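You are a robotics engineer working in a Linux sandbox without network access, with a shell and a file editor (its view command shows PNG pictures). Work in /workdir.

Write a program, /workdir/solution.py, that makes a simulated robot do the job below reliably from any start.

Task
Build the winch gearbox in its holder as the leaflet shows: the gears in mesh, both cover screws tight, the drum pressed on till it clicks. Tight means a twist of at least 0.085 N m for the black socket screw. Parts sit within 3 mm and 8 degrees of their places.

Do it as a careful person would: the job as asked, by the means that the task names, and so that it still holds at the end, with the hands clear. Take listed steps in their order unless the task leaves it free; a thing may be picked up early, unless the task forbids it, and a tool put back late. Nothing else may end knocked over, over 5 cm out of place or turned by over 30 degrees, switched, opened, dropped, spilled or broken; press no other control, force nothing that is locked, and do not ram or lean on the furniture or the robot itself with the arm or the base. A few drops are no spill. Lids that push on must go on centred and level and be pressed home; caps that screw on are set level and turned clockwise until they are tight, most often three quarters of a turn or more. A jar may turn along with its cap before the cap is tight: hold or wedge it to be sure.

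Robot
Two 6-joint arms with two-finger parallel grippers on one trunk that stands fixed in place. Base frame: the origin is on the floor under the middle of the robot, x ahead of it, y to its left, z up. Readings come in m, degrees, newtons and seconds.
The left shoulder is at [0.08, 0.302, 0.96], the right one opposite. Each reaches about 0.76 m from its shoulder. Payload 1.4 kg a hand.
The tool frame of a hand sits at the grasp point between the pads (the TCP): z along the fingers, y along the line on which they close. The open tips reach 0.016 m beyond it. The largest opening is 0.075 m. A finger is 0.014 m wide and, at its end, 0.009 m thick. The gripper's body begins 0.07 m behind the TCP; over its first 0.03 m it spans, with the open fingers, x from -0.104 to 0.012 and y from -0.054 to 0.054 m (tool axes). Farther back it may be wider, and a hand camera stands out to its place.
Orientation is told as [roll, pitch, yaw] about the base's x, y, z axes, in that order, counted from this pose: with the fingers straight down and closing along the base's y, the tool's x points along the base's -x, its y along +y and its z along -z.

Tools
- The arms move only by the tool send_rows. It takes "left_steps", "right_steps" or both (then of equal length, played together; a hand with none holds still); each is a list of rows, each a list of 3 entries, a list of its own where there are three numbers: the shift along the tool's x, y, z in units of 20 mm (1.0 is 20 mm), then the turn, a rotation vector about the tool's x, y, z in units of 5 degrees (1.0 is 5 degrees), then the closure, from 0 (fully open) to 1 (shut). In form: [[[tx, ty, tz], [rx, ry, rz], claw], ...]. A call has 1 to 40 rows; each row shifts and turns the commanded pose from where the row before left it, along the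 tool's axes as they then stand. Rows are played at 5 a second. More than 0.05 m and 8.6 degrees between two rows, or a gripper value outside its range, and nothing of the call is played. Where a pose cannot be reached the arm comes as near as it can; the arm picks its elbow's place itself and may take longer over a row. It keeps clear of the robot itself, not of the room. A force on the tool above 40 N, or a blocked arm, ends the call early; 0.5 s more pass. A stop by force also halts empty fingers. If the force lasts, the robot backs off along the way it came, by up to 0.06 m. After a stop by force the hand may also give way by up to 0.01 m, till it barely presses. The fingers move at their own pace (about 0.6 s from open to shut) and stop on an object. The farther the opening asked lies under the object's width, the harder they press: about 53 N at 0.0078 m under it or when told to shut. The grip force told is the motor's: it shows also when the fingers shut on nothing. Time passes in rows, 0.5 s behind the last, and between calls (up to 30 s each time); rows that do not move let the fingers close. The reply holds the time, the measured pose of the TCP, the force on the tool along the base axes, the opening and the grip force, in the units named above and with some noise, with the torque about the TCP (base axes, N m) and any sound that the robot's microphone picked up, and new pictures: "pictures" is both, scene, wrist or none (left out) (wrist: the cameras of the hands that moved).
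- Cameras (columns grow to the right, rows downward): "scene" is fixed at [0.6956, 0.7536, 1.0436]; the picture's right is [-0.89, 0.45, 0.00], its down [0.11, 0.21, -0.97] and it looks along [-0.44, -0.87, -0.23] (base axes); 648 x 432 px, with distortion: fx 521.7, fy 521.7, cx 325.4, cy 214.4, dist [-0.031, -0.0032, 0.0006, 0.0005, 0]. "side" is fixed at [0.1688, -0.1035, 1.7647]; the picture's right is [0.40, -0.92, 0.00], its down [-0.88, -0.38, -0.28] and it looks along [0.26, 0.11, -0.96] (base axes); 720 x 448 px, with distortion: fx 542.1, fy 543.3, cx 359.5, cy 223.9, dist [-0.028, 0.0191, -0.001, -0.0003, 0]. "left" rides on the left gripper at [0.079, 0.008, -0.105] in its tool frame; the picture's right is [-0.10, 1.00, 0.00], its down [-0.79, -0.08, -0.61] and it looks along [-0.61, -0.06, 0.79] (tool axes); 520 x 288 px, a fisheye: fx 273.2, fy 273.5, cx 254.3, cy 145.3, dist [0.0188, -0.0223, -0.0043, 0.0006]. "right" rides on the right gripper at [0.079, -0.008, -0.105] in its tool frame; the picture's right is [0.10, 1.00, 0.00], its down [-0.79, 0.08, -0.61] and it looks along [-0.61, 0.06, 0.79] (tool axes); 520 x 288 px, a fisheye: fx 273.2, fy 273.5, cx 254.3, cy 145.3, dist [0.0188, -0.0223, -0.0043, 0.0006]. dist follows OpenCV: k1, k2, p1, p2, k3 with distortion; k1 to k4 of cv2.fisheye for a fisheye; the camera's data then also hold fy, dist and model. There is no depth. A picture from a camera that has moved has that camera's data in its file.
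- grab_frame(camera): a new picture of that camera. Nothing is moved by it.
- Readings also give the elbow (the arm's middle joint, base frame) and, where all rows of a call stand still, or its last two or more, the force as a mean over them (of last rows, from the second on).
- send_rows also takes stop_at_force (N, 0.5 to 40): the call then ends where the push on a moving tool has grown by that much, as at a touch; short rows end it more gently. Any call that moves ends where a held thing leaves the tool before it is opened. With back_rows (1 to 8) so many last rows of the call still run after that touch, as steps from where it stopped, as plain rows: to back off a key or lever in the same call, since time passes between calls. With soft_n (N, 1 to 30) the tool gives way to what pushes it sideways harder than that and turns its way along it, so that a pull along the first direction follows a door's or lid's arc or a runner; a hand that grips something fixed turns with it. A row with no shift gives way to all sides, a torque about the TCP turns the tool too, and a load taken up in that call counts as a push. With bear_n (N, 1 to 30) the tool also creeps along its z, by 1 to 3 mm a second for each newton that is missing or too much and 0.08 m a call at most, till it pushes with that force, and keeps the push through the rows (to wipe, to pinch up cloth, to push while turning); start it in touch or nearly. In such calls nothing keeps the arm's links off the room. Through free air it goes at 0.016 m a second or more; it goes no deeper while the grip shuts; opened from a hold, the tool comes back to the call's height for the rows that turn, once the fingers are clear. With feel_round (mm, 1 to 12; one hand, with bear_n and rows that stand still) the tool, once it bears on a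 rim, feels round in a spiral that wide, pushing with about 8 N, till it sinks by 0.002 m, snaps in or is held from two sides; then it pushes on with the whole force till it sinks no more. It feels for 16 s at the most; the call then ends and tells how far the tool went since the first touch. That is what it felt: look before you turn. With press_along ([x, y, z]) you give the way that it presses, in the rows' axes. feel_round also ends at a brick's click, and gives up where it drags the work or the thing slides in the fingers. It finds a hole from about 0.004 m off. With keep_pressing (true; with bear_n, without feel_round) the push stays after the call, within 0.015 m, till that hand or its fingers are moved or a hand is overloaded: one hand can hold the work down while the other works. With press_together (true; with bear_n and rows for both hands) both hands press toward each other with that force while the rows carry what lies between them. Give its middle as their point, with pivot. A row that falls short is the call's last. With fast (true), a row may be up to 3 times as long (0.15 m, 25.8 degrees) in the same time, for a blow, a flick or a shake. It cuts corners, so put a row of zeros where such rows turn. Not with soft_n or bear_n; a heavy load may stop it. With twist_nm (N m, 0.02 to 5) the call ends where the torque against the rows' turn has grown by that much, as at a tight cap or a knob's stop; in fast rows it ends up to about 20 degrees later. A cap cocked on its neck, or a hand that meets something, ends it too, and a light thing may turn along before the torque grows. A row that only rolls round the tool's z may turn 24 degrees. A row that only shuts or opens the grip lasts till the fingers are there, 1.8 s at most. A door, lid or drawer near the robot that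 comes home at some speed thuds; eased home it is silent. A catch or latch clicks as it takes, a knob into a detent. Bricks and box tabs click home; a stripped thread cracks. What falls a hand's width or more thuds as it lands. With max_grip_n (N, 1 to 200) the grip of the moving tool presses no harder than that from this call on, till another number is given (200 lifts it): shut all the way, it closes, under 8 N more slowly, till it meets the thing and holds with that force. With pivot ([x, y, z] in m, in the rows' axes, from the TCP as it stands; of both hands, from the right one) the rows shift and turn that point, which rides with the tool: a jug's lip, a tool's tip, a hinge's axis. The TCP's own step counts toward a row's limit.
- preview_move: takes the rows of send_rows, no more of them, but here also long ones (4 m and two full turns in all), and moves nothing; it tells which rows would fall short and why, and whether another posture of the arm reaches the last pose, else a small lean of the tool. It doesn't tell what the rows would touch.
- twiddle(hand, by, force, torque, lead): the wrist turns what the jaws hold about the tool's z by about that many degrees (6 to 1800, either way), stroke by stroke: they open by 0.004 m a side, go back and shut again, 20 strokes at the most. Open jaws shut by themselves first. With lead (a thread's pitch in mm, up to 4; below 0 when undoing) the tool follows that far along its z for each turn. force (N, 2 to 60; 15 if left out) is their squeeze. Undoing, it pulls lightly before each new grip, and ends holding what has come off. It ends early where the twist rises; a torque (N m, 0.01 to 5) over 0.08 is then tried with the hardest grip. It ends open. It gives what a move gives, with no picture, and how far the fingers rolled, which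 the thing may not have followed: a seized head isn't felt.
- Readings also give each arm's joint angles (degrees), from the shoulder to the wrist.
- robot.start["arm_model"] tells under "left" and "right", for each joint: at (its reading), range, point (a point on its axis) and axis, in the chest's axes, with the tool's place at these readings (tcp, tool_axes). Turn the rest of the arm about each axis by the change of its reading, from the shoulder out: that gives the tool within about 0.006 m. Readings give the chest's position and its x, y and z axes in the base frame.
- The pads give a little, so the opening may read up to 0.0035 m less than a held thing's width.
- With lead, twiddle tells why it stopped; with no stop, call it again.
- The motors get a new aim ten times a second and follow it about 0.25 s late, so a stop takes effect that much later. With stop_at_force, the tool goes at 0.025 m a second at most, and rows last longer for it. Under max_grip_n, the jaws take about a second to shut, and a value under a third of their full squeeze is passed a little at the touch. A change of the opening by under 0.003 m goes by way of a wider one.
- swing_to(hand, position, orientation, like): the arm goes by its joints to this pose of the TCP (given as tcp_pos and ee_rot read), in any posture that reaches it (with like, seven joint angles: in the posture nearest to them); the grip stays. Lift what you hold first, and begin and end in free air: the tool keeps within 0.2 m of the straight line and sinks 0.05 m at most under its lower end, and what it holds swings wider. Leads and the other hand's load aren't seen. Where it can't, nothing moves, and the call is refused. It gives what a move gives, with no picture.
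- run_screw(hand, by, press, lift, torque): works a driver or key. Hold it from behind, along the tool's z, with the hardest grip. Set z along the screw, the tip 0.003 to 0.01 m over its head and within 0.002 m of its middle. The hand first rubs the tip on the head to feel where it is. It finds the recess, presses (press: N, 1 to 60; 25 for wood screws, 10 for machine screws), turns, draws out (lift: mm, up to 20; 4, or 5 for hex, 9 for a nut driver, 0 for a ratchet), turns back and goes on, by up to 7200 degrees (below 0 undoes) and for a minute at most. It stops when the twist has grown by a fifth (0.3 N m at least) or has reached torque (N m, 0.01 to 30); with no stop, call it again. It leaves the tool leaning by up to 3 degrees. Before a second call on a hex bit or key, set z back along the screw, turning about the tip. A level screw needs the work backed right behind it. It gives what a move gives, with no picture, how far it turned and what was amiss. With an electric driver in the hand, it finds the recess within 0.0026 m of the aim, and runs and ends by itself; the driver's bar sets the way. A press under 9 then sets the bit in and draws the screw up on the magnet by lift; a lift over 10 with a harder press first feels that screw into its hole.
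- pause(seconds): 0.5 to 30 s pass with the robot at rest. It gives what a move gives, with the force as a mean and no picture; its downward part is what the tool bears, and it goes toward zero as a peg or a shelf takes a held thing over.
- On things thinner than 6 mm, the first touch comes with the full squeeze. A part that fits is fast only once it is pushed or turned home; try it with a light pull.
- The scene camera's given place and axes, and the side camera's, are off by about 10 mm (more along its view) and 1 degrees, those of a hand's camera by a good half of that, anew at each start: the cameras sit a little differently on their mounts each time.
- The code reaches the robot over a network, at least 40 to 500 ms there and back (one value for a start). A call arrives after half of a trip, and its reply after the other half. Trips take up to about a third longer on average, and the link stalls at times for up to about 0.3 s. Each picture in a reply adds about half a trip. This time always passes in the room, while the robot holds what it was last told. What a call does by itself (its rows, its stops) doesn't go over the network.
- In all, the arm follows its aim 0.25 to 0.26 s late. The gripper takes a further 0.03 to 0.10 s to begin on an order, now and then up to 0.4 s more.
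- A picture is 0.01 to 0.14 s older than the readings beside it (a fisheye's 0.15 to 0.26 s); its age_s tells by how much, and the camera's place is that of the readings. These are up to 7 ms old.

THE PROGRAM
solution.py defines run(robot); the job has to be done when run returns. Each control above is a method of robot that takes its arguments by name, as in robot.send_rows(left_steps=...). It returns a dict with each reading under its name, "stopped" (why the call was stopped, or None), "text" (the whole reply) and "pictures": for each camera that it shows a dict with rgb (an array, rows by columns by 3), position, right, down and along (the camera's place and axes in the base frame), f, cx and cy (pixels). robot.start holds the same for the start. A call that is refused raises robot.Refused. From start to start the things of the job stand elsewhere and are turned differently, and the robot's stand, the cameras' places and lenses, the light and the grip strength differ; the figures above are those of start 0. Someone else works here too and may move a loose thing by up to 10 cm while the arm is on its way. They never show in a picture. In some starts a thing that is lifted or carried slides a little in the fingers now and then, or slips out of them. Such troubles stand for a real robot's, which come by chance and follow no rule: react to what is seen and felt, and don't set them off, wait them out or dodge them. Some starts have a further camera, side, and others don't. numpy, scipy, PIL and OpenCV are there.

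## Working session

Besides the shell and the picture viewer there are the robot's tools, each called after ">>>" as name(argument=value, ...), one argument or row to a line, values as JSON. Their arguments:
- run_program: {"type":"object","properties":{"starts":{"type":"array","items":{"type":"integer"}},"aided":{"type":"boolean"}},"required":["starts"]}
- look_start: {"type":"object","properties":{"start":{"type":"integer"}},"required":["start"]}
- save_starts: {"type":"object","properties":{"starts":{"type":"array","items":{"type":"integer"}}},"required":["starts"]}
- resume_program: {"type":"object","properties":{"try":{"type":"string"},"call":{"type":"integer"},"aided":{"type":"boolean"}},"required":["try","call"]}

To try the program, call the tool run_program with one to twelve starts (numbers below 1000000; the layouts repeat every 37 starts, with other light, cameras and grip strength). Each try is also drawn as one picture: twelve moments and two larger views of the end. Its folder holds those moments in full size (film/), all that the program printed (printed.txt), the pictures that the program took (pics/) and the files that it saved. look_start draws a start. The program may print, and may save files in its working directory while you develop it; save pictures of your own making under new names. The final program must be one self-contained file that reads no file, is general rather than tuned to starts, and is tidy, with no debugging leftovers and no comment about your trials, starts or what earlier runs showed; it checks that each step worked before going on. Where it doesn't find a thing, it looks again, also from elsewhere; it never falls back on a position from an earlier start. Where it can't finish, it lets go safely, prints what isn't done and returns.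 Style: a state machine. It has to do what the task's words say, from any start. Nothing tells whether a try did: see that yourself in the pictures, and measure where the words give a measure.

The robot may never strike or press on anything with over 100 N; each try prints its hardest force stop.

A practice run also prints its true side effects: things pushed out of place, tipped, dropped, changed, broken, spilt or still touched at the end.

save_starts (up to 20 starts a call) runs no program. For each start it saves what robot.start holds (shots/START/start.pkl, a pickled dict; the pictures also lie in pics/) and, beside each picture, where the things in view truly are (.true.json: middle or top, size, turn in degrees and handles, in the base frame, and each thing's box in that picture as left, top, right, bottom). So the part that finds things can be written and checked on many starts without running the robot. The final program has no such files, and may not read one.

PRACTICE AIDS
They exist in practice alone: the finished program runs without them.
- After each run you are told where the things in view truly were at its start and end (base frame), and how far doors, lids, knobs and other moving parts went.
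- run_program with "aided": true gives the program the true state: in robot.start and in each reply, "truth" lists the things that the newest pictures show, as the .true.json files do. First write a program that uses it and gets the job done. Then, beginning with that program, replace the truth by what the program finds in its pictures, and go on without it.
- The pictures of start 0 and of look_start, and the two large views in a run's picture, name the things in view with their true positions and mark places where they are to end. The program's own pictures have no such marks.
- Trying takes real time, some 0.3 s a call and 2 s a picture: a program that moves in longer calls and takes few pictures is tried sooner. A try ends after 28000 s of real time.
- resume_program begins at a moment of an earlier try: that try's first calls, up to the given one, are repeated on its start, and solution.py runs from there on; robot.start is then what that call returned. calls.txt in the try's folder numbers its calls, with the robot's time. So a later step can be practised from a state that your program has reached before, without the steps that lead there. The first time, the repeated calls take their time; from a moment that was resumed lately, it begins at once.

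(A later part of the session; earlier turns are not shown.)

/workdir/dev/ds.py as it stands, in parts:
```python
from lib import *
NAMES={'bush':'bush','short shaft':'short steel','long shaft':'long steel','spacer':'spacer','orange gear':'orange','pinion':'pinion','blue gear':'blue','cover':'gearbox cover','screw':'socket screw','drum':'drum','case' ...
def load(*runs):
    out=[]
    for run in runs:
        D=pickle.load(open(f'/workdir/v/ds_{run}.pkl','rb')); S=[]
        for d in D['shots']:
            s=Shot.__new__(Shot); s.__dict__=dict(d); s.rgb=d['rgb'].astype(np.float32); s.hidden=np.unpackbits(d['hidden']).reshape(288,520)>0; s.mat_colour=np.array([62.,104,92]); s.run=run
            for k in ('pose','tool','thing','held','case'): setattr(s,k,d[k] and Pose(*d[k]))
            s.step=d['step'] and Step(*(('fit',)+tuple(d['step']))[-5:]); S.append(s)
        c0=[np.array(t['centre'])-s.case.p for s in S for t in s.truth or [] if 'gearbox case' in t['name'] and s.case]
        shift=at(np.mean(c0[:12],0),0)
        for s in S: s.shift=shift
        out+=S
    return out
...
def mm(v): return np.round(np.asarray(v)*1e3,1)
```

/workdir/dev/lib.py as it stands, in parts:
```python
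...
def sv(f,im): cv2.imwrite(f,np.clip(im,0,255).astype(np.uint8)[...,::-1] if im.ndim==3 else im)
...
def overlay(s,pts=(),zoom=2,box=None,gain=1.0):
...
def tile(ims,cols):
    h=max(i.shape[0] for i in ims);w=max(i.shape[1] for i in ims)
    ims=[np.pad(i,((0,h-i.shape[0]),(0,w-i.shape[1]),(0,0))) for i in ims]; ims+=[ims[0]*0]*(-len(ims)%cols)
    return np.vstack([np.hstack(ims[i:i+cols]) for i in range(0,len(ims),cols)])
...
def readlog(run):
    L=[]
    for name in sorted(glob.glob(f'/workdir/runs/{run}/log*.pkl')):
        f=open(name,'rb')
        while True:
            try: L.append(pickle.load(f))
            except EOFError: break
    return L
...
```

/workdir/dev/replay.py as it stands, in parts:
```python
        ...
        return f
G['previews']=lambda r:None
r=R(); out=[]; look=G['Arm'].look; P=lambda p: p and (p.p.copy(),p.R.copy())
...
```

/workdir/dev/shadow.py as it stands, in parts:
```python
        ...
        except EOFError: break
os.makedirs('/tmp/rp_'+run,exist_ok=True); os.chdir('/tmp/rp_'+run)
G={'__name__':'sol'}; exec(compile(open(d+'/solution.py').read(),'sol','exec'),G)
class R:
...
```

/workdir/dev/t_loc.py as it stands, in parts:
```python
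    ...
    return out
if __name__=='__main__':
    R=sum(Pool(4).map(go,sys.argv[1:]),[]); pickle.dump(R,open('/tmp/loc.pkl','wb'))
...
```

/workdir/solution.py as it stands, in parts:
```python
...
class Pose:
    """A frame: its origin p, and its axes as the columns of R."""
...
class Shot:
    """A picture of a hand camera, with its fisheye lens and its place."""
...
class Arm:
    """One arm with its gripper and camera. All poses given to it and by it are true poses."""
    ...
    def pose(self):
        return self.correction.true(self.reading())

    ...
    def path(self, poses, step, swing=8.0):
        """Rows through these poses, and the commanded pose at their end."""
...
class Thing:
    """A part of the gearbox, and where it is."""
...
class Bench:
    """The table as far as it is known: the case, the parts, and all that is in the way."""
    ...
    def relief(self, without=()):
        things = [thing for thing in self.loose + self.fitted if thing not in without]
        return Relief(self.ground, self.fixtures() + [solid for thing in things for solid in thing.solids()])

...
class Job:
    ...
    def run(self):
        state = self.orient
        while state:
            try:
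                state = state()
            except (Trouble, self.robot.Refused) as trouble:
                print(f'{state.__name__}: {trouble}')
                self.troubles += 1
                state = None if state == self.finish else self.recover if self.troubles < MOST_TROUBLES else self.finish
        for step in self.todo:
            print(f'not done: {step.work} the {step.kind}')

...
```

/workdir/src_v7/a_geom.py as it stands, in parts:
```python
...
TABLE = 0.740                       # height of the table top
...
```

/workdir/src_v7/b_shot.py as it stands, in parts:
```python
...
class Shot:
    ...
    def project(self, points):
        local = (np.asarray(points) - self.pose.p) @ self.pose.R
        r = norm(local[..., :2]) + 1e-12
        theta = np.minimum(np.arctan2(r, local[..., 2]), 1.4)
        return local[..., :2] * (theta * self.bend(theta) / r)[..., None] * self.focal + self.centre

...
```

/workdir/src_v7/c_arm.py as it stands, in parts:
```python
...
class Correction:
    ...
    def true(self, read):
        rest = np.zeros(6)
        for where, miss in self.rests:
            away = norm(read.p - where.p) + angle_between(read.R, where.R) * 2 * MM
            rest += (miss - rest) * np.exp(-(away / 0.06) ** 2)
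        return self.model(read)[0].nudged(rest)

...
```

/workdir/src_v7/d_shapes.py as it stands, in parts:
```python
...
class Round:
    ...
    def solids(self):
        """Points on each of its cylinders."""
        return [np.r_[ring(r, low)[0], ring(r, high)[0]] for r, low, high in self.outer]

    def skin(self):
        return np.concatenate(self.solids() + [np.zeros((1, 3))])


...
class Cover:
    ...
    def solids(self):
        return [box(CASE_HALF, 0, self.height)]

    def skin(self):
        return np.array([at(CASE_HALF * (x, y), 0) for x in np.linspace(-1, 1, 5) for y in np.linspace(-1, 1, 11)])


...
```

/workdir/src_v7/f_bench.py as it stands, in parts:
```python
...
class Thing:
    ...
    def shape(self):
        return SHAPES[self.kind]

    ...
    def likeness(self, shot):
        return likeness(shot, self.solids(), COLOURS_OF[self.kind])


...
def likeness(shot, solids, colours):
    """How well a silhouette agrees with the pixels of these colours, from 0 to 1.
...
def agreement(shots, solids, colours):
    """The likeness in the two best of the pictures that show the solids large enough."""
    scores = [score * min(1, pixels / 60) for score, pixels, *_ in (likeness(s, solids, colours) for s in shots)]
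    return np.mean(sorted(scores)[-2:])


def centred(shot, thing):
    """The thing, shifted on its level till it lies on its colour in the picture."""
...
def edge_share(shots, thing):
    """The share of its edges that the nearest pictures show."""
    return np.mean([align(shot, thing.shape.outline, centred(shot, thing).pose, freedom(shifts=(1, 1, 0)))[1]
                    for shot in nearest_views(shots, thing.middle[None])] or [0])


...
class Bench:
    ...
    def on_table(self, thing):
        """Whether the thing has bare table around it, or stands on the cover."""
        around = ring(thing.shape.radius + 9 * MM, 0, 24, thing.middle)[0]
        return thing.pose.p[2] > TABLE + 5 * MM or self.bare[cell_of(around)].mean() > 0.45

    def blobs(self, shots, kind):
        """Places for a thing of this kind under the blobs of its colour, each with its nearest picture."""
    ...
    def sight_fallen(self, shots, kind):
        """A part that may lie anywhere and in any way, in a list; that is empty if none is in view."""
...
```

```bash
cd /workdir && cat dev/lib.py | head -60; cat > dev/bench_at.py <<'E'
# bench_at.py RUN CALL : replays the run to the first state that begins at/after CALL, pickles the bench and arms
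import sys,os,pickle,glob,numpy as np
def replay_to(run,call):
    d=f'/workdir/runs/{run}'; LOG=[]
    for name in sorted(glob.glob(d+'/log*.pkl')):
        f=open(name,'rb')
        while True:
            try: LOG.append(pickle.load(f))
            except EOFError: break
    os.makedirs('/tmp/rp_'+run,exist_ok=True); os.chdir('/tmp/rp_'+run)
    G={'__name__':'sol'}; exec(compile(open(d+'/solution.py').read(),'sol','exec'),G)
    class Stop(BaseException): pass
    class R:
        class Refused(Exception): pass
        start=LOG[0][2]; i=0
        def __getattr__(s,n):
            def f(**k):
                s.i+=1; assert LOG[s.i][0]==n,(s.i,n); return LOG[s.i][2]
            return f
    G['previews']=lambda r:None; G['show']=lambda *a,**k:None
    r=R(); ch=G['Job'].choose; SH=[]
    rd=G['Bench'].read
    def read(self,shots,wanted): SH[:]=shots; return rd(self,shots,wanted)
    G['Bench'].read=read
    def choose(self):
        if r.i>=call: raise Stop
        return ch(self)
    choose.__name__='choose'; G['Job'].choose=choose
    try: G['run'](r)
    except Stop: pass
    return G,SH,LOG
if __name__=='__main__':
    run,call=sys.argv[1],int(sys.argv[2]); G,SH,LOG=replay_to(run,call); J=G['JOB']; B=J.bench; P=lambda p: p and (p.p.copy(),p.R.copy())
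    T=lambda ts:[(t.kind,P(t.pose)) for t in ts]
    pickle.dump(dict(loose=T(B.loose),fitted=T(B.fitted),case=P(B.case),block=P(B.block),rest=P(B.rest),ground=B.ground,mat=B.mat,bare=B.bare,
      arms=[(a.hand,P(a.mount),a.correction.terms) for a in J.arms],start=LOG[0][2],
      shots=[dict(rgb=s.rgb.astype(np.uint8),focal=s.focal,centre=s.centre,dist=s.dist,pose=P(s.pose),tool=P(s.tool),hidden=np.packbits(s.hidden),located=s.located,mat_colour=getattr(s,'mat_colour',None)) for s in SH]),open(f'/workdir/v/bench_{run}_{call}.pkl','wb'))
E
cat >> dev/ds.py <<'E'
def load_bench(name):
    D=pickle.load(open(f'/workdir/v/bench_{name}.pkl','rb')); B=Bench(); Q=lambda p: p and Pose(*p)
    B.loose,B.fitted=([Thing(k,Q(p)) for k,p in D[n]] for n in ('loose','fitted'))
    B.case,B.block,B.rest=Q(D['case']),Q(D['block']),Q(D['rest']); B.ground,B.mat,B.bare=D['ground'],D['mat'],D['bare']
    class F: start=D['start']
    A=[]
    for h,m,t in D['arms']:
        a=Arm(F,h); a.mount=Q(m); a.correction.terms=t; A.append(a)
    S=[]
    for d in D['shots']:
        s=Shot.__new__(Shot); s.__dict__=dict(d); s.rgb=d['rgb'].astype(np.float32); s.hidden=np.unpackbits(d['hidden']).reshape(288,520)>0
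        s.pose,s.tool=Q(d['pose']),Q(d['tool']); S.append(s)
    return B,A,S
E
time python3 dev/bench_at.py 038_start65 89 | tail -3; cat > /tmp/g.py <<'E'
import sys; sys.path.insert(0,'/workdir/dev')
from ds import *
B,A,S=load_bench('038_start65_89')
r=B.relief(); im=cv2.applyColorMap(np.uint8(np.clip(r.layers[1]*2.,0,255)),cv2.COLORMAP_VIRIDIS)[...,::-1]
im=np.ascontiguousarray(im[100:750,600:1150][::-1,::-1])
ims=[overlay(s,[],1.0) for s in S[2:6]]
sv('/workdir/v/a.png',np.hstack([im[:576],tile(ims,2)]))
print([(t.kind,mm(t.pose.p)) for t in B.loose])
E
python3 /tmp/g.py
```

```text
import glob,pickle,sys
_src=''.join(open(f).read() for f in sorted(glob.glob('/workdir/src/*.py')))
exec(compile(_src,'src','exec'))
np.set_printoptions(precision=4,suppress=True,linewidth=200)
def sv(f,im): cv2.imwrite(f,np.clip(im,0,255).astype(np.uint8)[...,::-1] if im.ndim==3 else im)
class Fake: pass
def replay(*fs):
    """shots of experiment logs"""
    arms=None; out=[]
    for f in fs:
        L=pickle.load(open(f,'rb'))
        if arms is None:
            r=Fake(); r.start=L[0][2]; arms={h:Arm(r,h) for h in HANDS}
            for h in HANDS:
                pics=[];w=.075
                for n,k,o in L:
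                    w=o.get(h+'_gripper_width',w)
                    if h in o.get('pictures',{}) and w>.074: pics.append(o['pictures'][h])
                arms[h].mount=camera_on_tool(pics[:4],arms[h].nominal,.0751)
        for i,(n,k,o) in enumerate(L):
            for h in HANDS:
                if h+'_tcp_pos' in o: arms[h].reply=o
                if h in o.get('pictures',{}):
                    a=arms[h]; pr=a.correction.true(camera_pose(o['pictures'][h])@a.nominal.inv())
                    s=a.look(o['pictures'][h]); s.hand=h; s.err=s.tool.minus(pr); s.name=f'{f[5:8]}:{i}'; out.append(s)
    return arms,out
def overlay(s,pts=(),zoom=2,box=None,gain=1.0):
    im=np.clip((s.rgb/255)**(0.75)*255*gain,0,255)
    if box is None: box=(0,0,520,288)
    x0,y0,x1,y1=[int(v) for v in box]
    im=cv2.warpAffine(im,np.array([[zoom,0,-x0*zoom],[0,zoom,-y0*zoom]],float),(int((x1-x0)*zoom),int((y1-y0)*zoom)),flags=cv2.INTER_CUBIC)
    im=np.ascontiguousarray(np.clip(im,0,255).astype(np.uint8))
    for P,col in pts:
        P=np.asarray(P); uv=s.project(P) if P.shape[-1]==3 else P
        for q in (uv.reshape(-1,2)-[x0,y0])*zoom: cv2.circle(im,(int(round(q[0])),int(round(q[1]))),1,col,-1)
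    return im
def tile(ims,cols):
    h=max(i.shape[0] for i in ims);w=max(i.shape[1] for i in ims)
    ims=[np.pad(i,((0,h-i.shape[0]),(0,w-i.shape[1]),(0,0))) for i in ims]; ims+=[ims[0]*0]*(-len(ims)%cols)
    return np.vstack([np.hstack(ims[i:i+cols]) for i in range(0,len(ims),cols)])
def load_shots(f):
    out=[]
    for d in pickle.load(open(f,'rb')):
        s=Shot.__new__(Shot); s.__dict__=d; out.append(s)
    return out
def ortho(s,c,half,z,res=0.2e-3,gain=1.):
    """picture laid on the level z, x up, y left"""
    xs=c[0]+np.arange(half[0],-half[0],-res); ys=c[1]+np.arange(half[1],-half[1],-res)
    P=np.stack(np.broadcast_arrays(xs[:,None],ys[None],z),-1)
    return np.clip((np.clip(sample(s.rgb,s.project(P)),0,255)/255)**.75*255*gain,0,255).astype(np.uint8)
def readlog(run):
    L=[]
    for name in sorted(glob.glob(f'/workdir/runs/{run}/log*.pkl')):
        f=open(name,'rb')
        while True:
            try: L.append(pickle.load(f))
            except EOFError: break
    return L
def text(o): return ' | '.join(l for l in o['text'].split('\n') if not any(k in l for k in ('left_','right_','chest')))
[('cover', array([427.3, -53.7, 750. ])), ('long shaft', array([411.2, 258. , 748. ])), ('short shaft', array([412.9, 325.9, 748. ])), ('short shaft', array([412.1, 291.9, 748. ])), ('bush', array([478.9, 398.1, 740. ])), ('blue gear', array([515.7,  14. , 740. ])), ('screw', array([533.1, 244.4, 740. ])), ('spacer', array([352. , 106.5, 740. ])), ('drum', array([311.2, -52.9, 740. ])), ('pinion', array([ 232.3, -103.8,  740. ])), ('screw', array([501.3, -33.8, 740. ]))]
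real	0m45.042s
user	0m33.301s
sys	0m0.632s
```

View /workdir/v/a.png

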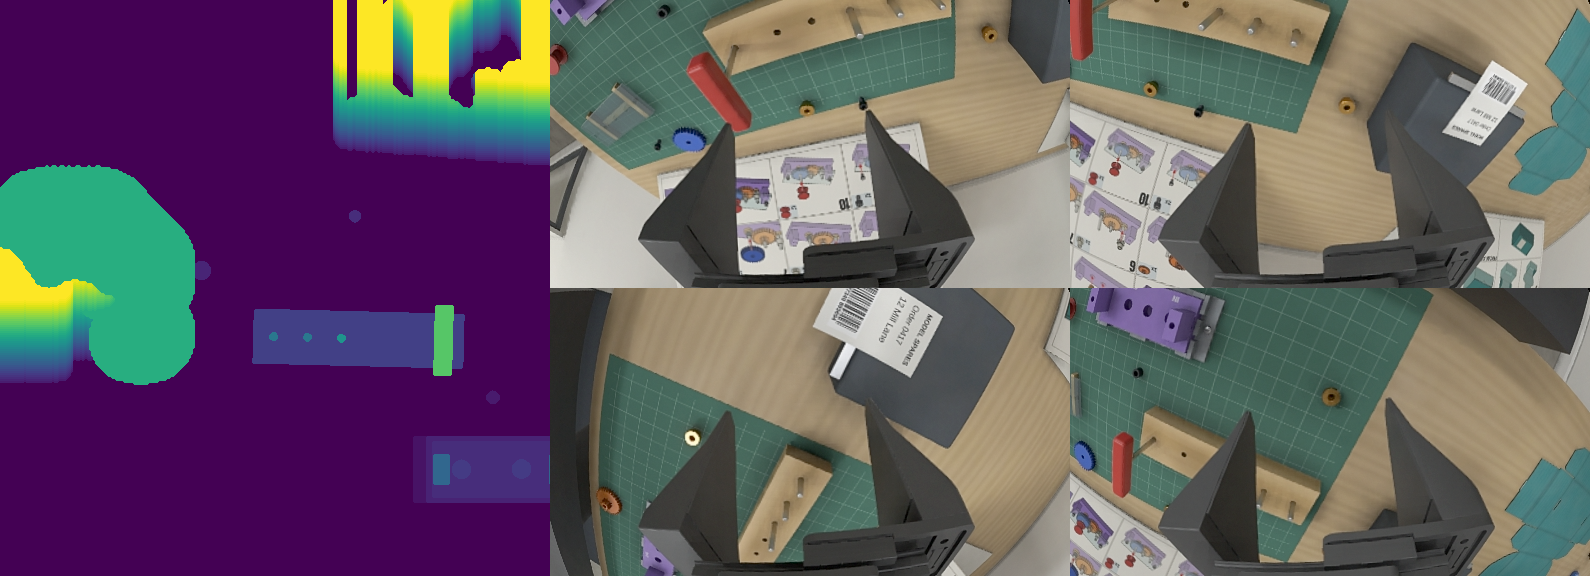

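```bash
cd /workdir && cat > /tmp/g2.py <<'E'
import sys; sys.path.insert(0,'/workdir/dev')
from ds import *
import json
seen={}
for s in range(37):
    for f in glob.glob(f'/workdir/shots/{s}/pics/*.true.json'):
        T=json.load(open(f)); T=T if isinstance(T,list) else T.get('things',T)
        for t in T:
            if not any(k in t['name'] for k in ('bush','shaft','spacer','gear','pinion','screw','drum','key','block')):
                seen.setdefault(s,{})[t['name']]=(t['centre'],t.get('size'),t.get('yaw'))
for s,d in seen.items():
    print(s,[(k[:14],v) for k,v in d.items() if abs(v[0][1])<.56][:3])
E
python3 /tmp/g2.py | cut -c1-200
```

```text
0 [('address label', ([0.446, 0.44, 0.815], [0.05, 0.076, 0.0], -90.0)), ('label feeder', ([0.491, 0.44, 0.777], [0.12, 0.118, 0.075], -90.0))]
1 [('cover rest', ([0.476, -0.158, 0.745], [0.094, 0.06, 0.01], -124.0))]
2 [('address label', ([0.446, 0.34, 0.815], [0.05, 0.076, 0.0], -90.0))]
3 [('address label', ([0.496, 0.44, 0.815], [0.05, 0.076, 0.0], -90.0))]
4 [('teal mailer ri', ([0.438, 0.534, 0.741], None, None))]
5 [('address label', ([0.496, 0.39, 0.815], [0.05, 0.076, 0.0], -90.0)), ('label feeder', ([0.541, 0.39, 0.777], [0.12, 0.118, 0.075], -90.0))]
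6 [('teal mailer ri', ([0.338, 0.434, 0.741], None, None))]
7 [('address label', ([0.396, 0.34, 0.815], [0.05, 0.076, 0.0], -90.0))]
8 [('cover rest', ([0.379, -0.065, 0.745], [0.094, 0.06, 0.01], -105.0))]
9 [('teal mailer ri', ([0.338, 0.434, 0.741], None, None)), ('teal mailer ri', ([0.338, 0.463, 0.741], None, None))]
10 [('address label', ([0.446, 0.44, 0.815], [0.05, 0.076, 0.0], -90.0))]
12 [('teal mailer ri', ([0.388, 0.534, 0.741], None, None))]
13 [('teal mailer ri', ([0.338, 0.534, 0.741], None, None))]
16 []
17 [('address label', ([0.546, 0.29, 0.815], [0.05, 0.076, 0.0], -90.0))]
18 [('address label', ([0.596, 0.34, 0.815], [0.05, 0.076, 0.0], -90.0))]
20 [('address label', ([0.446, 0.44, 0.815], [0.05, 0.076, 0.0], -90.0))]
21 []
23 [('address label', ([0.496, 0.39, 0.815], [0.05, 0.076, 0.0], -90.0))]
25 [('address label', ([0.596, 0.49, 0.815], [0.05, 0.076, 0.0], -90.0))]
26 [('address label', ([0.496, 0.39, 0.815], [0.05, 0.076, 0.0], -90.0))]
27 [('teal mailer ri', ([0.338, 0.434, 0.741], None, None)), ('teal mailer ri', ([0.338, 0.463, 0.741], None, None))]
29 [('cover rest', ([0.425, -0.152, 0.745], [0.094, 0.06, 0.01], -90.0))]
30 [('address label', ([0.496, 0.39, 0.815], [0.05, 0.076, 0.0], -90.0))]
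31 [('address label', ([0.496, 0.39, 0.815], [0.05, 0.076, 0.0], -90.0))]
35 [('cover rest', ([0.343, -0.151, 0.745], [0.094, 0.06, 0.01], -92.0))]
```

```bash
cd /workdir && cat > /tmp/g.py <<'E'
import sys; sys.path.insert(0,'/workdir/dev')
from ds import *
B,A,S=load_bench('038_start65_89')
o=Thing('orange gear',Pose([.183,.144,TABLE]))
for k,s in enumerate(S): print(k,mm(s.pose.p),s.project(o.middle).round(),o.likeness(s)[:3])
print(B.on_table(o),[(mm(t.pose.p)) for t,s in B.blobs(S,'orange gear')])
for t,s in B.blobs(S,'orange gear'):
    g=centred(s,t); print(mm(g.pose.p),g.likeness(s)[0],agreement(S,g.solids(),('orange',)),edge_share(S,g))
print([(t.kind,mm(t.pose.p)) for t in B.sight_fallen(S,'orange gear')])
sv('/workdir/v/a.png',tile([overlay(s,[(o.pose@o.shape.skin(),(255,255,0))],.75) for s in S],4))
E
python3 /tmp/g.py
```

```text
0 [ 122.8  180.8 1006.5] [236. 106.] (np.float64(0.18341525236043182), np.int64(1951), np.float64(1.0))
1 [233.  184.4 994.4] [193. -23.] (0.0, 0, 0)
2 [307.8 249.1 967.1] [  60. -140.] (0.0, 0, 0)
3 [331.4 318.7 984.7] [ 125. -186.] (0.0, 0, 0)
4 [353.8 467.4 997.5] [ 57. 215.] (np.float64(0.787828947368421), np.int64(608), np.float64(1.0))
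5 [230.  283.8 997.5] [143. -61.] (0.0, 0, 0)
6 [ 129.5  359.6 1005.8] [ 79. 113.] (np.float64(0.32119491752615975), np.int64(1189), np.float64(1.0))
7 [118.   26.3 985.3] [338. 115.] (np.float64(0.01418450341503755), np.int64(1634), np.float64(0.8837209302325582))
8 [230.2  20.3 972.1] [395.  -3.] (np.float64(0.8209277238403452), np.int64(927), np.float64(1.0))
9 [314.5 -38.7 953.2] [ 507. -102.] (0.0, 0, 0)
10 [ 335.6 -123.5  968.7] [ 431. -163.] (0.0, 0, 0)
11 [ 347.1 -263.8  976.9] [463. 245.] (np.float64(0.7619047619047619), np.int64(273), np.float64(0.6204545454545455))
12 [226.4 -84.2 978.2] [425. -89.] (0.0, 0, 0)
13 [ 123.8 -153.9  985.7] [475. 107.] (np.float64(0.12081377151799687), np.int64(852), np.float64(1.0))
False [array([193.7, 146.8, 740. ]), array([195.7, 148.5, 740. ])]
[183.7 144.6 740. ] 0.7917948717948718 0.7878116273165778 0.06812640279531479
[182.1 147.6 740. ] 0.32140042604386265 0.7776442112114555 0.11535825952887535
[]
```

View /workdir/v/a.png

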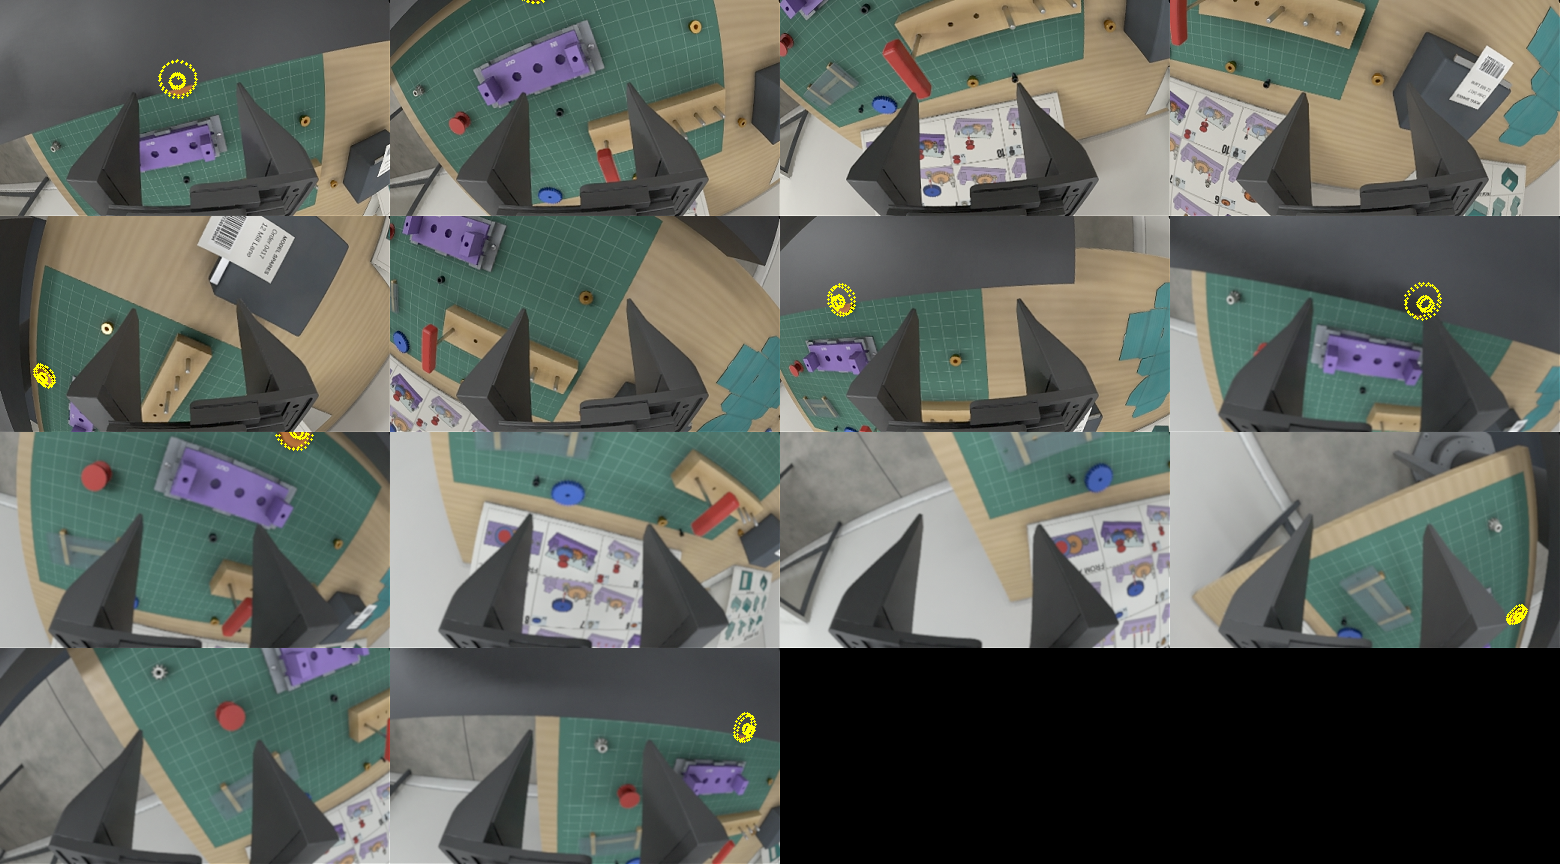

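```bash
cd /workdir && cat src/b_shot.py; grep -n "TRUNK" -A1 src/d_shapes.py src/a_geom.py
```

```text
# --------------------------------------------------------------------------
# Pictures
# --------------------------------------------------------------------------

def sample(image, uv):
    return cv2.remap(image, uv[..., 0].astype(np.float32), uv[..., 1].astype(np.float32),
                     cv2.INTER_CUBIC, borderMode=cv2.BORDER_REPLICATE)


def disc(radius):
    return cv2.getStructuringElement(cv2.MORPH_ELLIPSE, (2 * radius + 1,) * 2)


def grown(mask, radius):
    change = cv2.dilate if radius > 0 else cv2.erode
    return change(mask.astype(np.uint8), disc(abs(radius))) > 0


def camera_pose(picture):
    u, _, v = np.linalg.svd(np.array([picture['right'], picture['down'], picture['along']]).T)
    return Pose(picture['position'], u @ v)


class Shot:
    """A picture of a hand camera, with its fisheye lens and its place."""

    def __init__(self, picture, pose):
        self.rgb = picture['rgb'].astype(np.float32)
        self.focal = np.array([picture['f'], picture.get('fy', picture['f'])])
        self.centre = np.array([picture['cx'], picture['cy']])
        self.dist = np.array(picture['dist'], float)
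        self.pose = pose
        self.tool = None
        self.located = False
        self.hidden = np.zeros(self.rgb.shape[:2], bool)
        self.mat_colour = np.array([62.0, 104.0, 92.0])

    def labels(self):
        mat = mat_mask(self.rgb) & ~self.hidden
        if mat.sum() > 3000:
            self.mat_colour = np.median(self.rgb[mat], 0)
        return colour_labels(self.rgb, self.mat_colour)

    def coloured(self, names, crop=np.s_[:]):
        return np.array([name in names for name in COLOURS])[self.labels[crop]] & ~self.hidden[crop]

    def bend(self, theta):
        k, t = self.dist, theta * theta
        return 1 + t * (k[0] + t * (k[1] + t * (k[2] + t * k[3])))

    def project(self, points):
        local = (np.asarray(points) - self.pose.p) @ self.pose.R
        r = norm(local[..., :2]) + 1e-12
        theta = np.minimum(np.arctan2(r, local[..., 2]), 1.4)
        return local[..., :2] * (theta * self.bend(theta) / r)[..., None] * self.focal + self.centre

    def rays(self, uv):
        """Directions in the camera's own axes."""
        m = (np.asarray(uv, float) - self.centre) / self.focal
        theta = r = norm(m) + 1e-12
        for _ in range(6):
            theta = r / self.bend(theta)
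        return np.concatenate([m * (np.sin(theta) / r)[..., None], np.cos(theta)[..., None]], -1)

    def on_level(self, uv, z):
        d = self.rays(uv) @ self.pose.R.T
        return self.pose.p + d * ((z - self.pose.p[2]) / np.minimum(d[..., 2], -0.02))[..., None]

    def shows(self, uv, margin=3):
        """Which pixels lie in the picture and not behind the gripper."""
        h, w = self.hidden.shape
        u, v = np.rint(uv[..., 0]).astype(int), np.rint(uv[..., 1]).astype(int)
        inside = (u >= margin) & (u < w - margin) & (v >= margin) & (v < h - margin)
        return inside & ~self.hidden[np.clip(v, 0, h - 1), np.clip(u, 0, w - 1)]

    def paint(self, solids):
        """Mask of convex solids, each given by points on it."""
        mask = np.zeros(self.hidden.shape, np.uint8)
        for points in solids:
            hull = cv2.convexHull(np.rint(self.project(points) * 8).astype(np.int32))
            cv2.fillConvexPoly(mask, hull, 1, shift=3)
        return mask > 0

    def across(self, points, tangents):
        """Pixels of points on edges, and the directions across those edges."""
        uv = self.project(points)
        along = unit(self.project(points + tangents * 1e-4) - uv)
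        return uv, np.c_[along[:, 1], -along[:, 0]]

    def edges(self, uv, normals, reach, image=None, sign=0):
        """Offset along each normal to the clearest edge within reach, and its contrast."""
        image = self.rgb if image is None else image
        t = np.arange(-reach - 1, reach + 1.01, 0.5)
        line = uv[:, None] + normals[:, None] * t[None, :, None]
        aside = np.c_[-normals[:, 1], normals[:, 0]][:, None]
        strip = sum(sample(image, line + aside * a) for a in (-0.8, 0, 0.8)) / 3
        step = (strip[:, 2:] - strip[:, :-2]).reshape(len(uv), len(t) - 2, -1)
        size = norm(step) * (step.sum(2) * np.reshape(sign, (-1, 1)) >= 0)
        i = np.argmax(size[:, 1:-1] * np.exp(-(t[2:-2] / reach) ** 2 / 2), 1) + 1
        a, b, c = (size[np.arange(len(i)), i + k] for k in (-1, 0, 1))
        peak = np.clip((a - c) / np.minimum(a - 2 * b + c, -1e-6), -1, 1) / 4
        return t[1:-1][i] + peak, b * (b >= a) * (b >= c)


def mat_mask(rgb):
    r, g, b = cv2.split(cv2.GaussianBlur(rgb, (0, 0), 1.0) + 2)
    return (g > 1.15 * r) & (g > 0.93 * b) & (g > 30) & (b > 0.55 * g)


# Colours relative to the mat's: log of red over green, log of blue over green, log of the
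# brightness; then how much each of these varies.
COLOURS = {
    'mat': (0.03, 0.00, 0.00, 0.08, 0.04, 0.35),
    'table': (0.62, -0.14, 0.40, 0.07, 0.06, 0.35),
    'beech': (0.69, -0.31, 0.25, 0.06, 0.08, 0.45),
    'glass': (0.26, 0.12, 0.12, 0.07, 0.035, 0.20),
    'white': (0.46, 0.07, 0.55, 0.07, 0.05, 0.50),
    'grey': (0.46, 0.17, -0.25, 0.07, 0.06, 0.25),
    'black': (0.30, 0.12, -1.30, 0.25, 0.15, 0.42),
    'bronze': (0.75, -0.70, -0.10, 0.13, 0.28, 0.60),
    'orange': (1.07, -0.60, 0.00, 0.12, 0.25, 0.50),
    'red': (1.45, 0.07, -0.10, 0.20, 0.10, 0.50),
    'blue': (0.05, 0.80, 0.00, 0.14, 0.15, 0.50),
    'purple': (0.69, 0.66, 0.30, 0.10, 0.17, 0.45),
}


def colour_labels(rgb, mat_colour):
    """For each pixel, the number of the likeliest of COLOURS."""
    r, g, b = cv2.split(np.log((cv2.GaussianBlur(rgb, (0, 0), 0.7) + 3) / np.float32(mat_colour + 3)))
    features = (r - g, b - g, (r + g + b) / 3)
    costs = [sum(((f - c[k]) / c[k + 3]) ** 2 + 2 * np.log(c[k + 3]) for k, f in enumerate(features))
             for c in COLOURS.values()]
    return np.argmin(costs, 0).astype(np.uint8)


def grid_points(shot):
    """Pixels on the mat's lines, and the directions across those lines."""
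    on_mat = grown(mat_mask(shot.rgb) & ~shot.hidden, -3)
    on_mat[:3] = on_mat[-3:] = on_mat[:, :3] = on_mat[:, -3:] = False
    light = cv2.GaussianBlur(np.log(shot.rgb @ np.float32([0.4, 0.4, 0.2]) + 8), (0, 0), 1.1)
    gx, gy, xx, yy, xy = (cv2.Sobel(light, cv2.CV_32F, a, b) / (8 if a + b == 1 else 4)
                          for a, b in ((1, 0), (0, 1), (2, 0), (0, 2), (1, 1)))
    half = np.hypot((xx - yy) / 2, xy)
    sharp, flat = (xx + yy) / 2 - half, (xx + yy) / 2 + half
    angle = np.arctan2(-2 * xy, yy - xx) / 2
    t = -(gx * np.cos(angle) + gy * np.sin(angle)) / np.minimum(sharp, -1e-6)
    du, dv = t * np.cos(angle), t * np.sin(angle)
    ridge = on_mat & (sharp < -0.006) & (abs(du) < 0.55) & (abs(dv) < 0.55) & (abs(flat) < -0.6 * sharp)
    weight = np.where(on_mat & (sharp < 0), sharp * sharp, 0)
    c, s = (cv2.GaussianBlur(weight * f(2 * angle), (0, 0), 1.8)[ridge] for f in (np.cos, np.sin))
    v, u = np.nonzero(ridge)
    angle = np.arctan2(s, c) / 2
    return np.c_[u + du[ridge], v + dv[ridge]], np.c_[np.cos(angle), np.sin(angle)]


def locate_on_grid(shot, sigma):
    """The camera's pose that puts the mat's lines on multiples of GRID, and its covariance.

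    sigma is how far off shot.pose may be (three radians, three metres). The fit starts on a
    patch and grows from there. None if the lines do not agree on a pose.
    """
    uv, normals = grid_points(shot)
    prior = shot.pose
    spots = shot.on_level(uv, MAT)
    run = unit(shot.on_level(uv + normals[:, ::-1] * [-1, 1], MAT) - spots)
    keep = (norm(spots - prior.p) < 0.4) & (unit(spots - prior.p)[:, 2] < -0.3) & (abs(run).max(1) > 0.93)
    if keep.sum() < 120:
        return None
    uv, normals, spots, run = uv[keep], normals[keep], spots[keep], run[keep]
    rays, axis = shot.rays(uv), (abs(run[:, 0]) > abs(run[:, 1])).astype(int)
    rows = np.arange(len(uv))
    pixel = abs((shot.on_level(uv + normals, MAT) - spots)[rows, axis]) + 1e-5
    stiffness = np.diag(1 / np.square(sigma))

    seeds = spots[::max(1, len(spots) // 60)]
    patches = norm(spots[None] - seeds[:, None]) < 0.035
    waves = np.array([(patches & (axis == k)) @ np.exp(2j * np.pi * spots[:, k] / GRID) for k in (0, 1)])
    merit = abs(waves).min(0)
    best = None
    for _ in range(5):
        seed = np.argmax(merit)
        merit[norm(seeds - seeds[seed]) < 0.04] *= 0.3
        pose = prior.shifted(at(-np.angle(waves[:, seed]) * GRID / 2 / np.pi, 0))
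        away = norm(spots - seeds[seed])
        for radius in (35, 35, 45, 55, 70, 85, 100, 130, 170, 220, 500, 999, 999, 999, 999):
            d = rays @ pose.R.T
            arm = d * ((MAT - pose.p[2]) / d[:, 2])[:, None]
            miss = wrap((pose.p + arm)[rows, axis], GRID) / pixel
            slope = np.eye(3)[axis] - np.outer(d[rows, axis] / d[:, 2], UP)
            J = np.c_[cross(arm, slope), slope] / pixel[:, None]
            scale = 0.7 if radius == 999 else np.maximum(2 * MM / pixel, 0.7)
            weight = (away < radius * MM) / (1 + (miss / scale) ** 2) ** 2
            H = (J.T * weight) @ J + stiffness
            pose = pose.nudged(-np.linalg.solve(H, J.T @ (weight * miss) + stiffness @ pose.minus(prior)))
        share = np.mean(abs(miss) < 0.7)
        if best is None or share > best[0]:
            best = share, pose, np.linalg.inv(H)
        if share > 0.8:
            break
    share, pose, covariance = best
    if share < 0.6:
        return None
    return pose.shifted(at(-np.round((pose.p - prior.p) / GRID) * GRID, 0)), covariance


# --------------------------------------------------------------------------
# The gripper's shape, in the tool frame
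# --------------------------------------------------------------------------

OPENING = 0.075
TIP = 12.5 * MM                     # how far the fingertips reach beyond the TCP
BACK = 7 * MM                       # the fingers' face toward the camera
FINGER_Z = np.array([12.5, 4.5, -3.5, -11.5, -19.5, -33.5, -48.5, -59, -72]) * MM
FINGER_THICK = np.array([2.06, 3.47, 4.92, 6.23, 9.05, 15.0, 21.2, 26, 27]) * MM
FINGER_FRONT = np.array([[7, -0.7, 12.5], [-3.5, -0.66, 12.5], [-13.85, -0.48, 2.5], [-22.5, -0.12, -7.5],
                         [-31.4, 0.54, -17.5], [-40.8, 1.2, -27.5], [-68, 2, -47], [-104, 3, -57],
                         [-104, 3, -72]]) * MM


def finger_outline(width):
    """Points and tangents on the outline of both open fingers, as their camera sees it."""
    def outer(z):
        return np.c_[np.full(len(z), BACK), np.interp(-z, -FINGER_Z, FINGER_THICK), z]

    def front(s):
        return np.array([np.interp(s, range(len(FINGER_FRONT)), c) for c in FINGER_FRONT.T]).T

    z, s = np.linspace(11, -48, 30) * MM, np.linspace(0.2, 5, 25)
    points = np.r_[outer(z), front(s), [[BACK, 0.7 * MM, TIP]] * 3] + [0, width / 2, 0]
    tangents = unit(np.r_[outer(z - MM) - outer(z + MM), front(s - 0.05) - front(s + 0.05), [[0, 1, 0]] * 3])
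    return np.r_[points, points * [1, -1, 1]], np.r_[tangents, -tangents * [1, -1, 1]]


def finger_sections(width):
    """The four corners of each finger at each height of FINGER_Z."""
    front = np.interp(-FINGER_Z, -FINGER_FRONT[1:, 2], FINGER_FRONT[1:, 0])
    one = np.array([[[x, width / 2 + y, z] for x in (BACK, f) for y in (-0.6 * MM, t)]
                    for z, t, f in zip(FINGER_Z, FINGER_THICK, front)])
    return one, one * [1, -1, 1]


def gripper_mask(shot, tool, width):
    solids = [tool @ finger[k:k + 2].reshape(-1, 3)
              for finger in finger_sections(width) for k in range(len(FINGER_Z) - 1)]
    solids += [tool @ np.array([[x, y + dy, z] for x in (0.012, -0.104) for dy in (0, 0.02)
                                for z in (-0.064, -0.09)]) for y in np.arange(-0.07, 0.06, 0.02)]
    return grown(shot.paint(solids), 2)


def camera_on_tool(pictures, nominal, width):
    """Where the camera truly sits on the tool, from the fingers' outline in its pictures."""
    points, tangents = finger_outline(width)
    shots = [Shot(picture, nominal) for picture in pictures]
    view = shots[0]
    light = np.mean([cv2.GaussianBlur(np.log(s.rgb.max(2) + 10), (0, 0), 2) for s in shots], 0)

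    def contrast(shift):
        view.pose = nominal.shifted(shift)
        uv, normals = view.across(points, tangents)
        outside, inside = sample(light, np.stack([uv + 3 * normals, uv - 3 * normals]))
        return np.clip(outside - inside, -0.4, 0.4).sum()

    steps = np.arange(-12, 13) * 2 * MM
    shifts = np.stack(np.meshgrid(steps, steps[4:-4], steps), -1).reshape(-1, 3)
    pose = nominal.shifted(max(shifts[norm(shifts) < 0.028], key=contrast))
    stiffness = np.diag(1 / np.square([0.007] * 3 + [0.008] * 3))
    for reach in (6, 4, 3, 2, 2, 2):
        view.pose = pose
        uv, normals = view.across(points, tangents)
        J = np.zeros((len(uv), 6))
        for k in range(6):
            view.pose = pose.nudged(np.eye(6)[k] * 1e-5)
            J[:, k] = ((view.project(points) - uv) * normals).sum(1) / 1e-5
        H, g = stiffness.copy(), -stiffness @ pose.minus(nominal)
        for shot in shots:
            offset, strength = shot.edges(uv, normals, reach, sign=1)
            weight = np.clip(strength / 20, 0, 1) ** 2 / (1 + (offset * 4 / reach) ** 2) * 8 / len(shots)
            H += (J.T * weight) @ J
            g += J.T @ (weight * offset)
        pose = pose.nudged(np.linalg.solve(H, g))
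    return pose


src/d_shapes.py:94:TRUNK = box((0.073, 0.46), TABLE, 0.868, (0.073, 0))
src/d_shapes.py-95-
```

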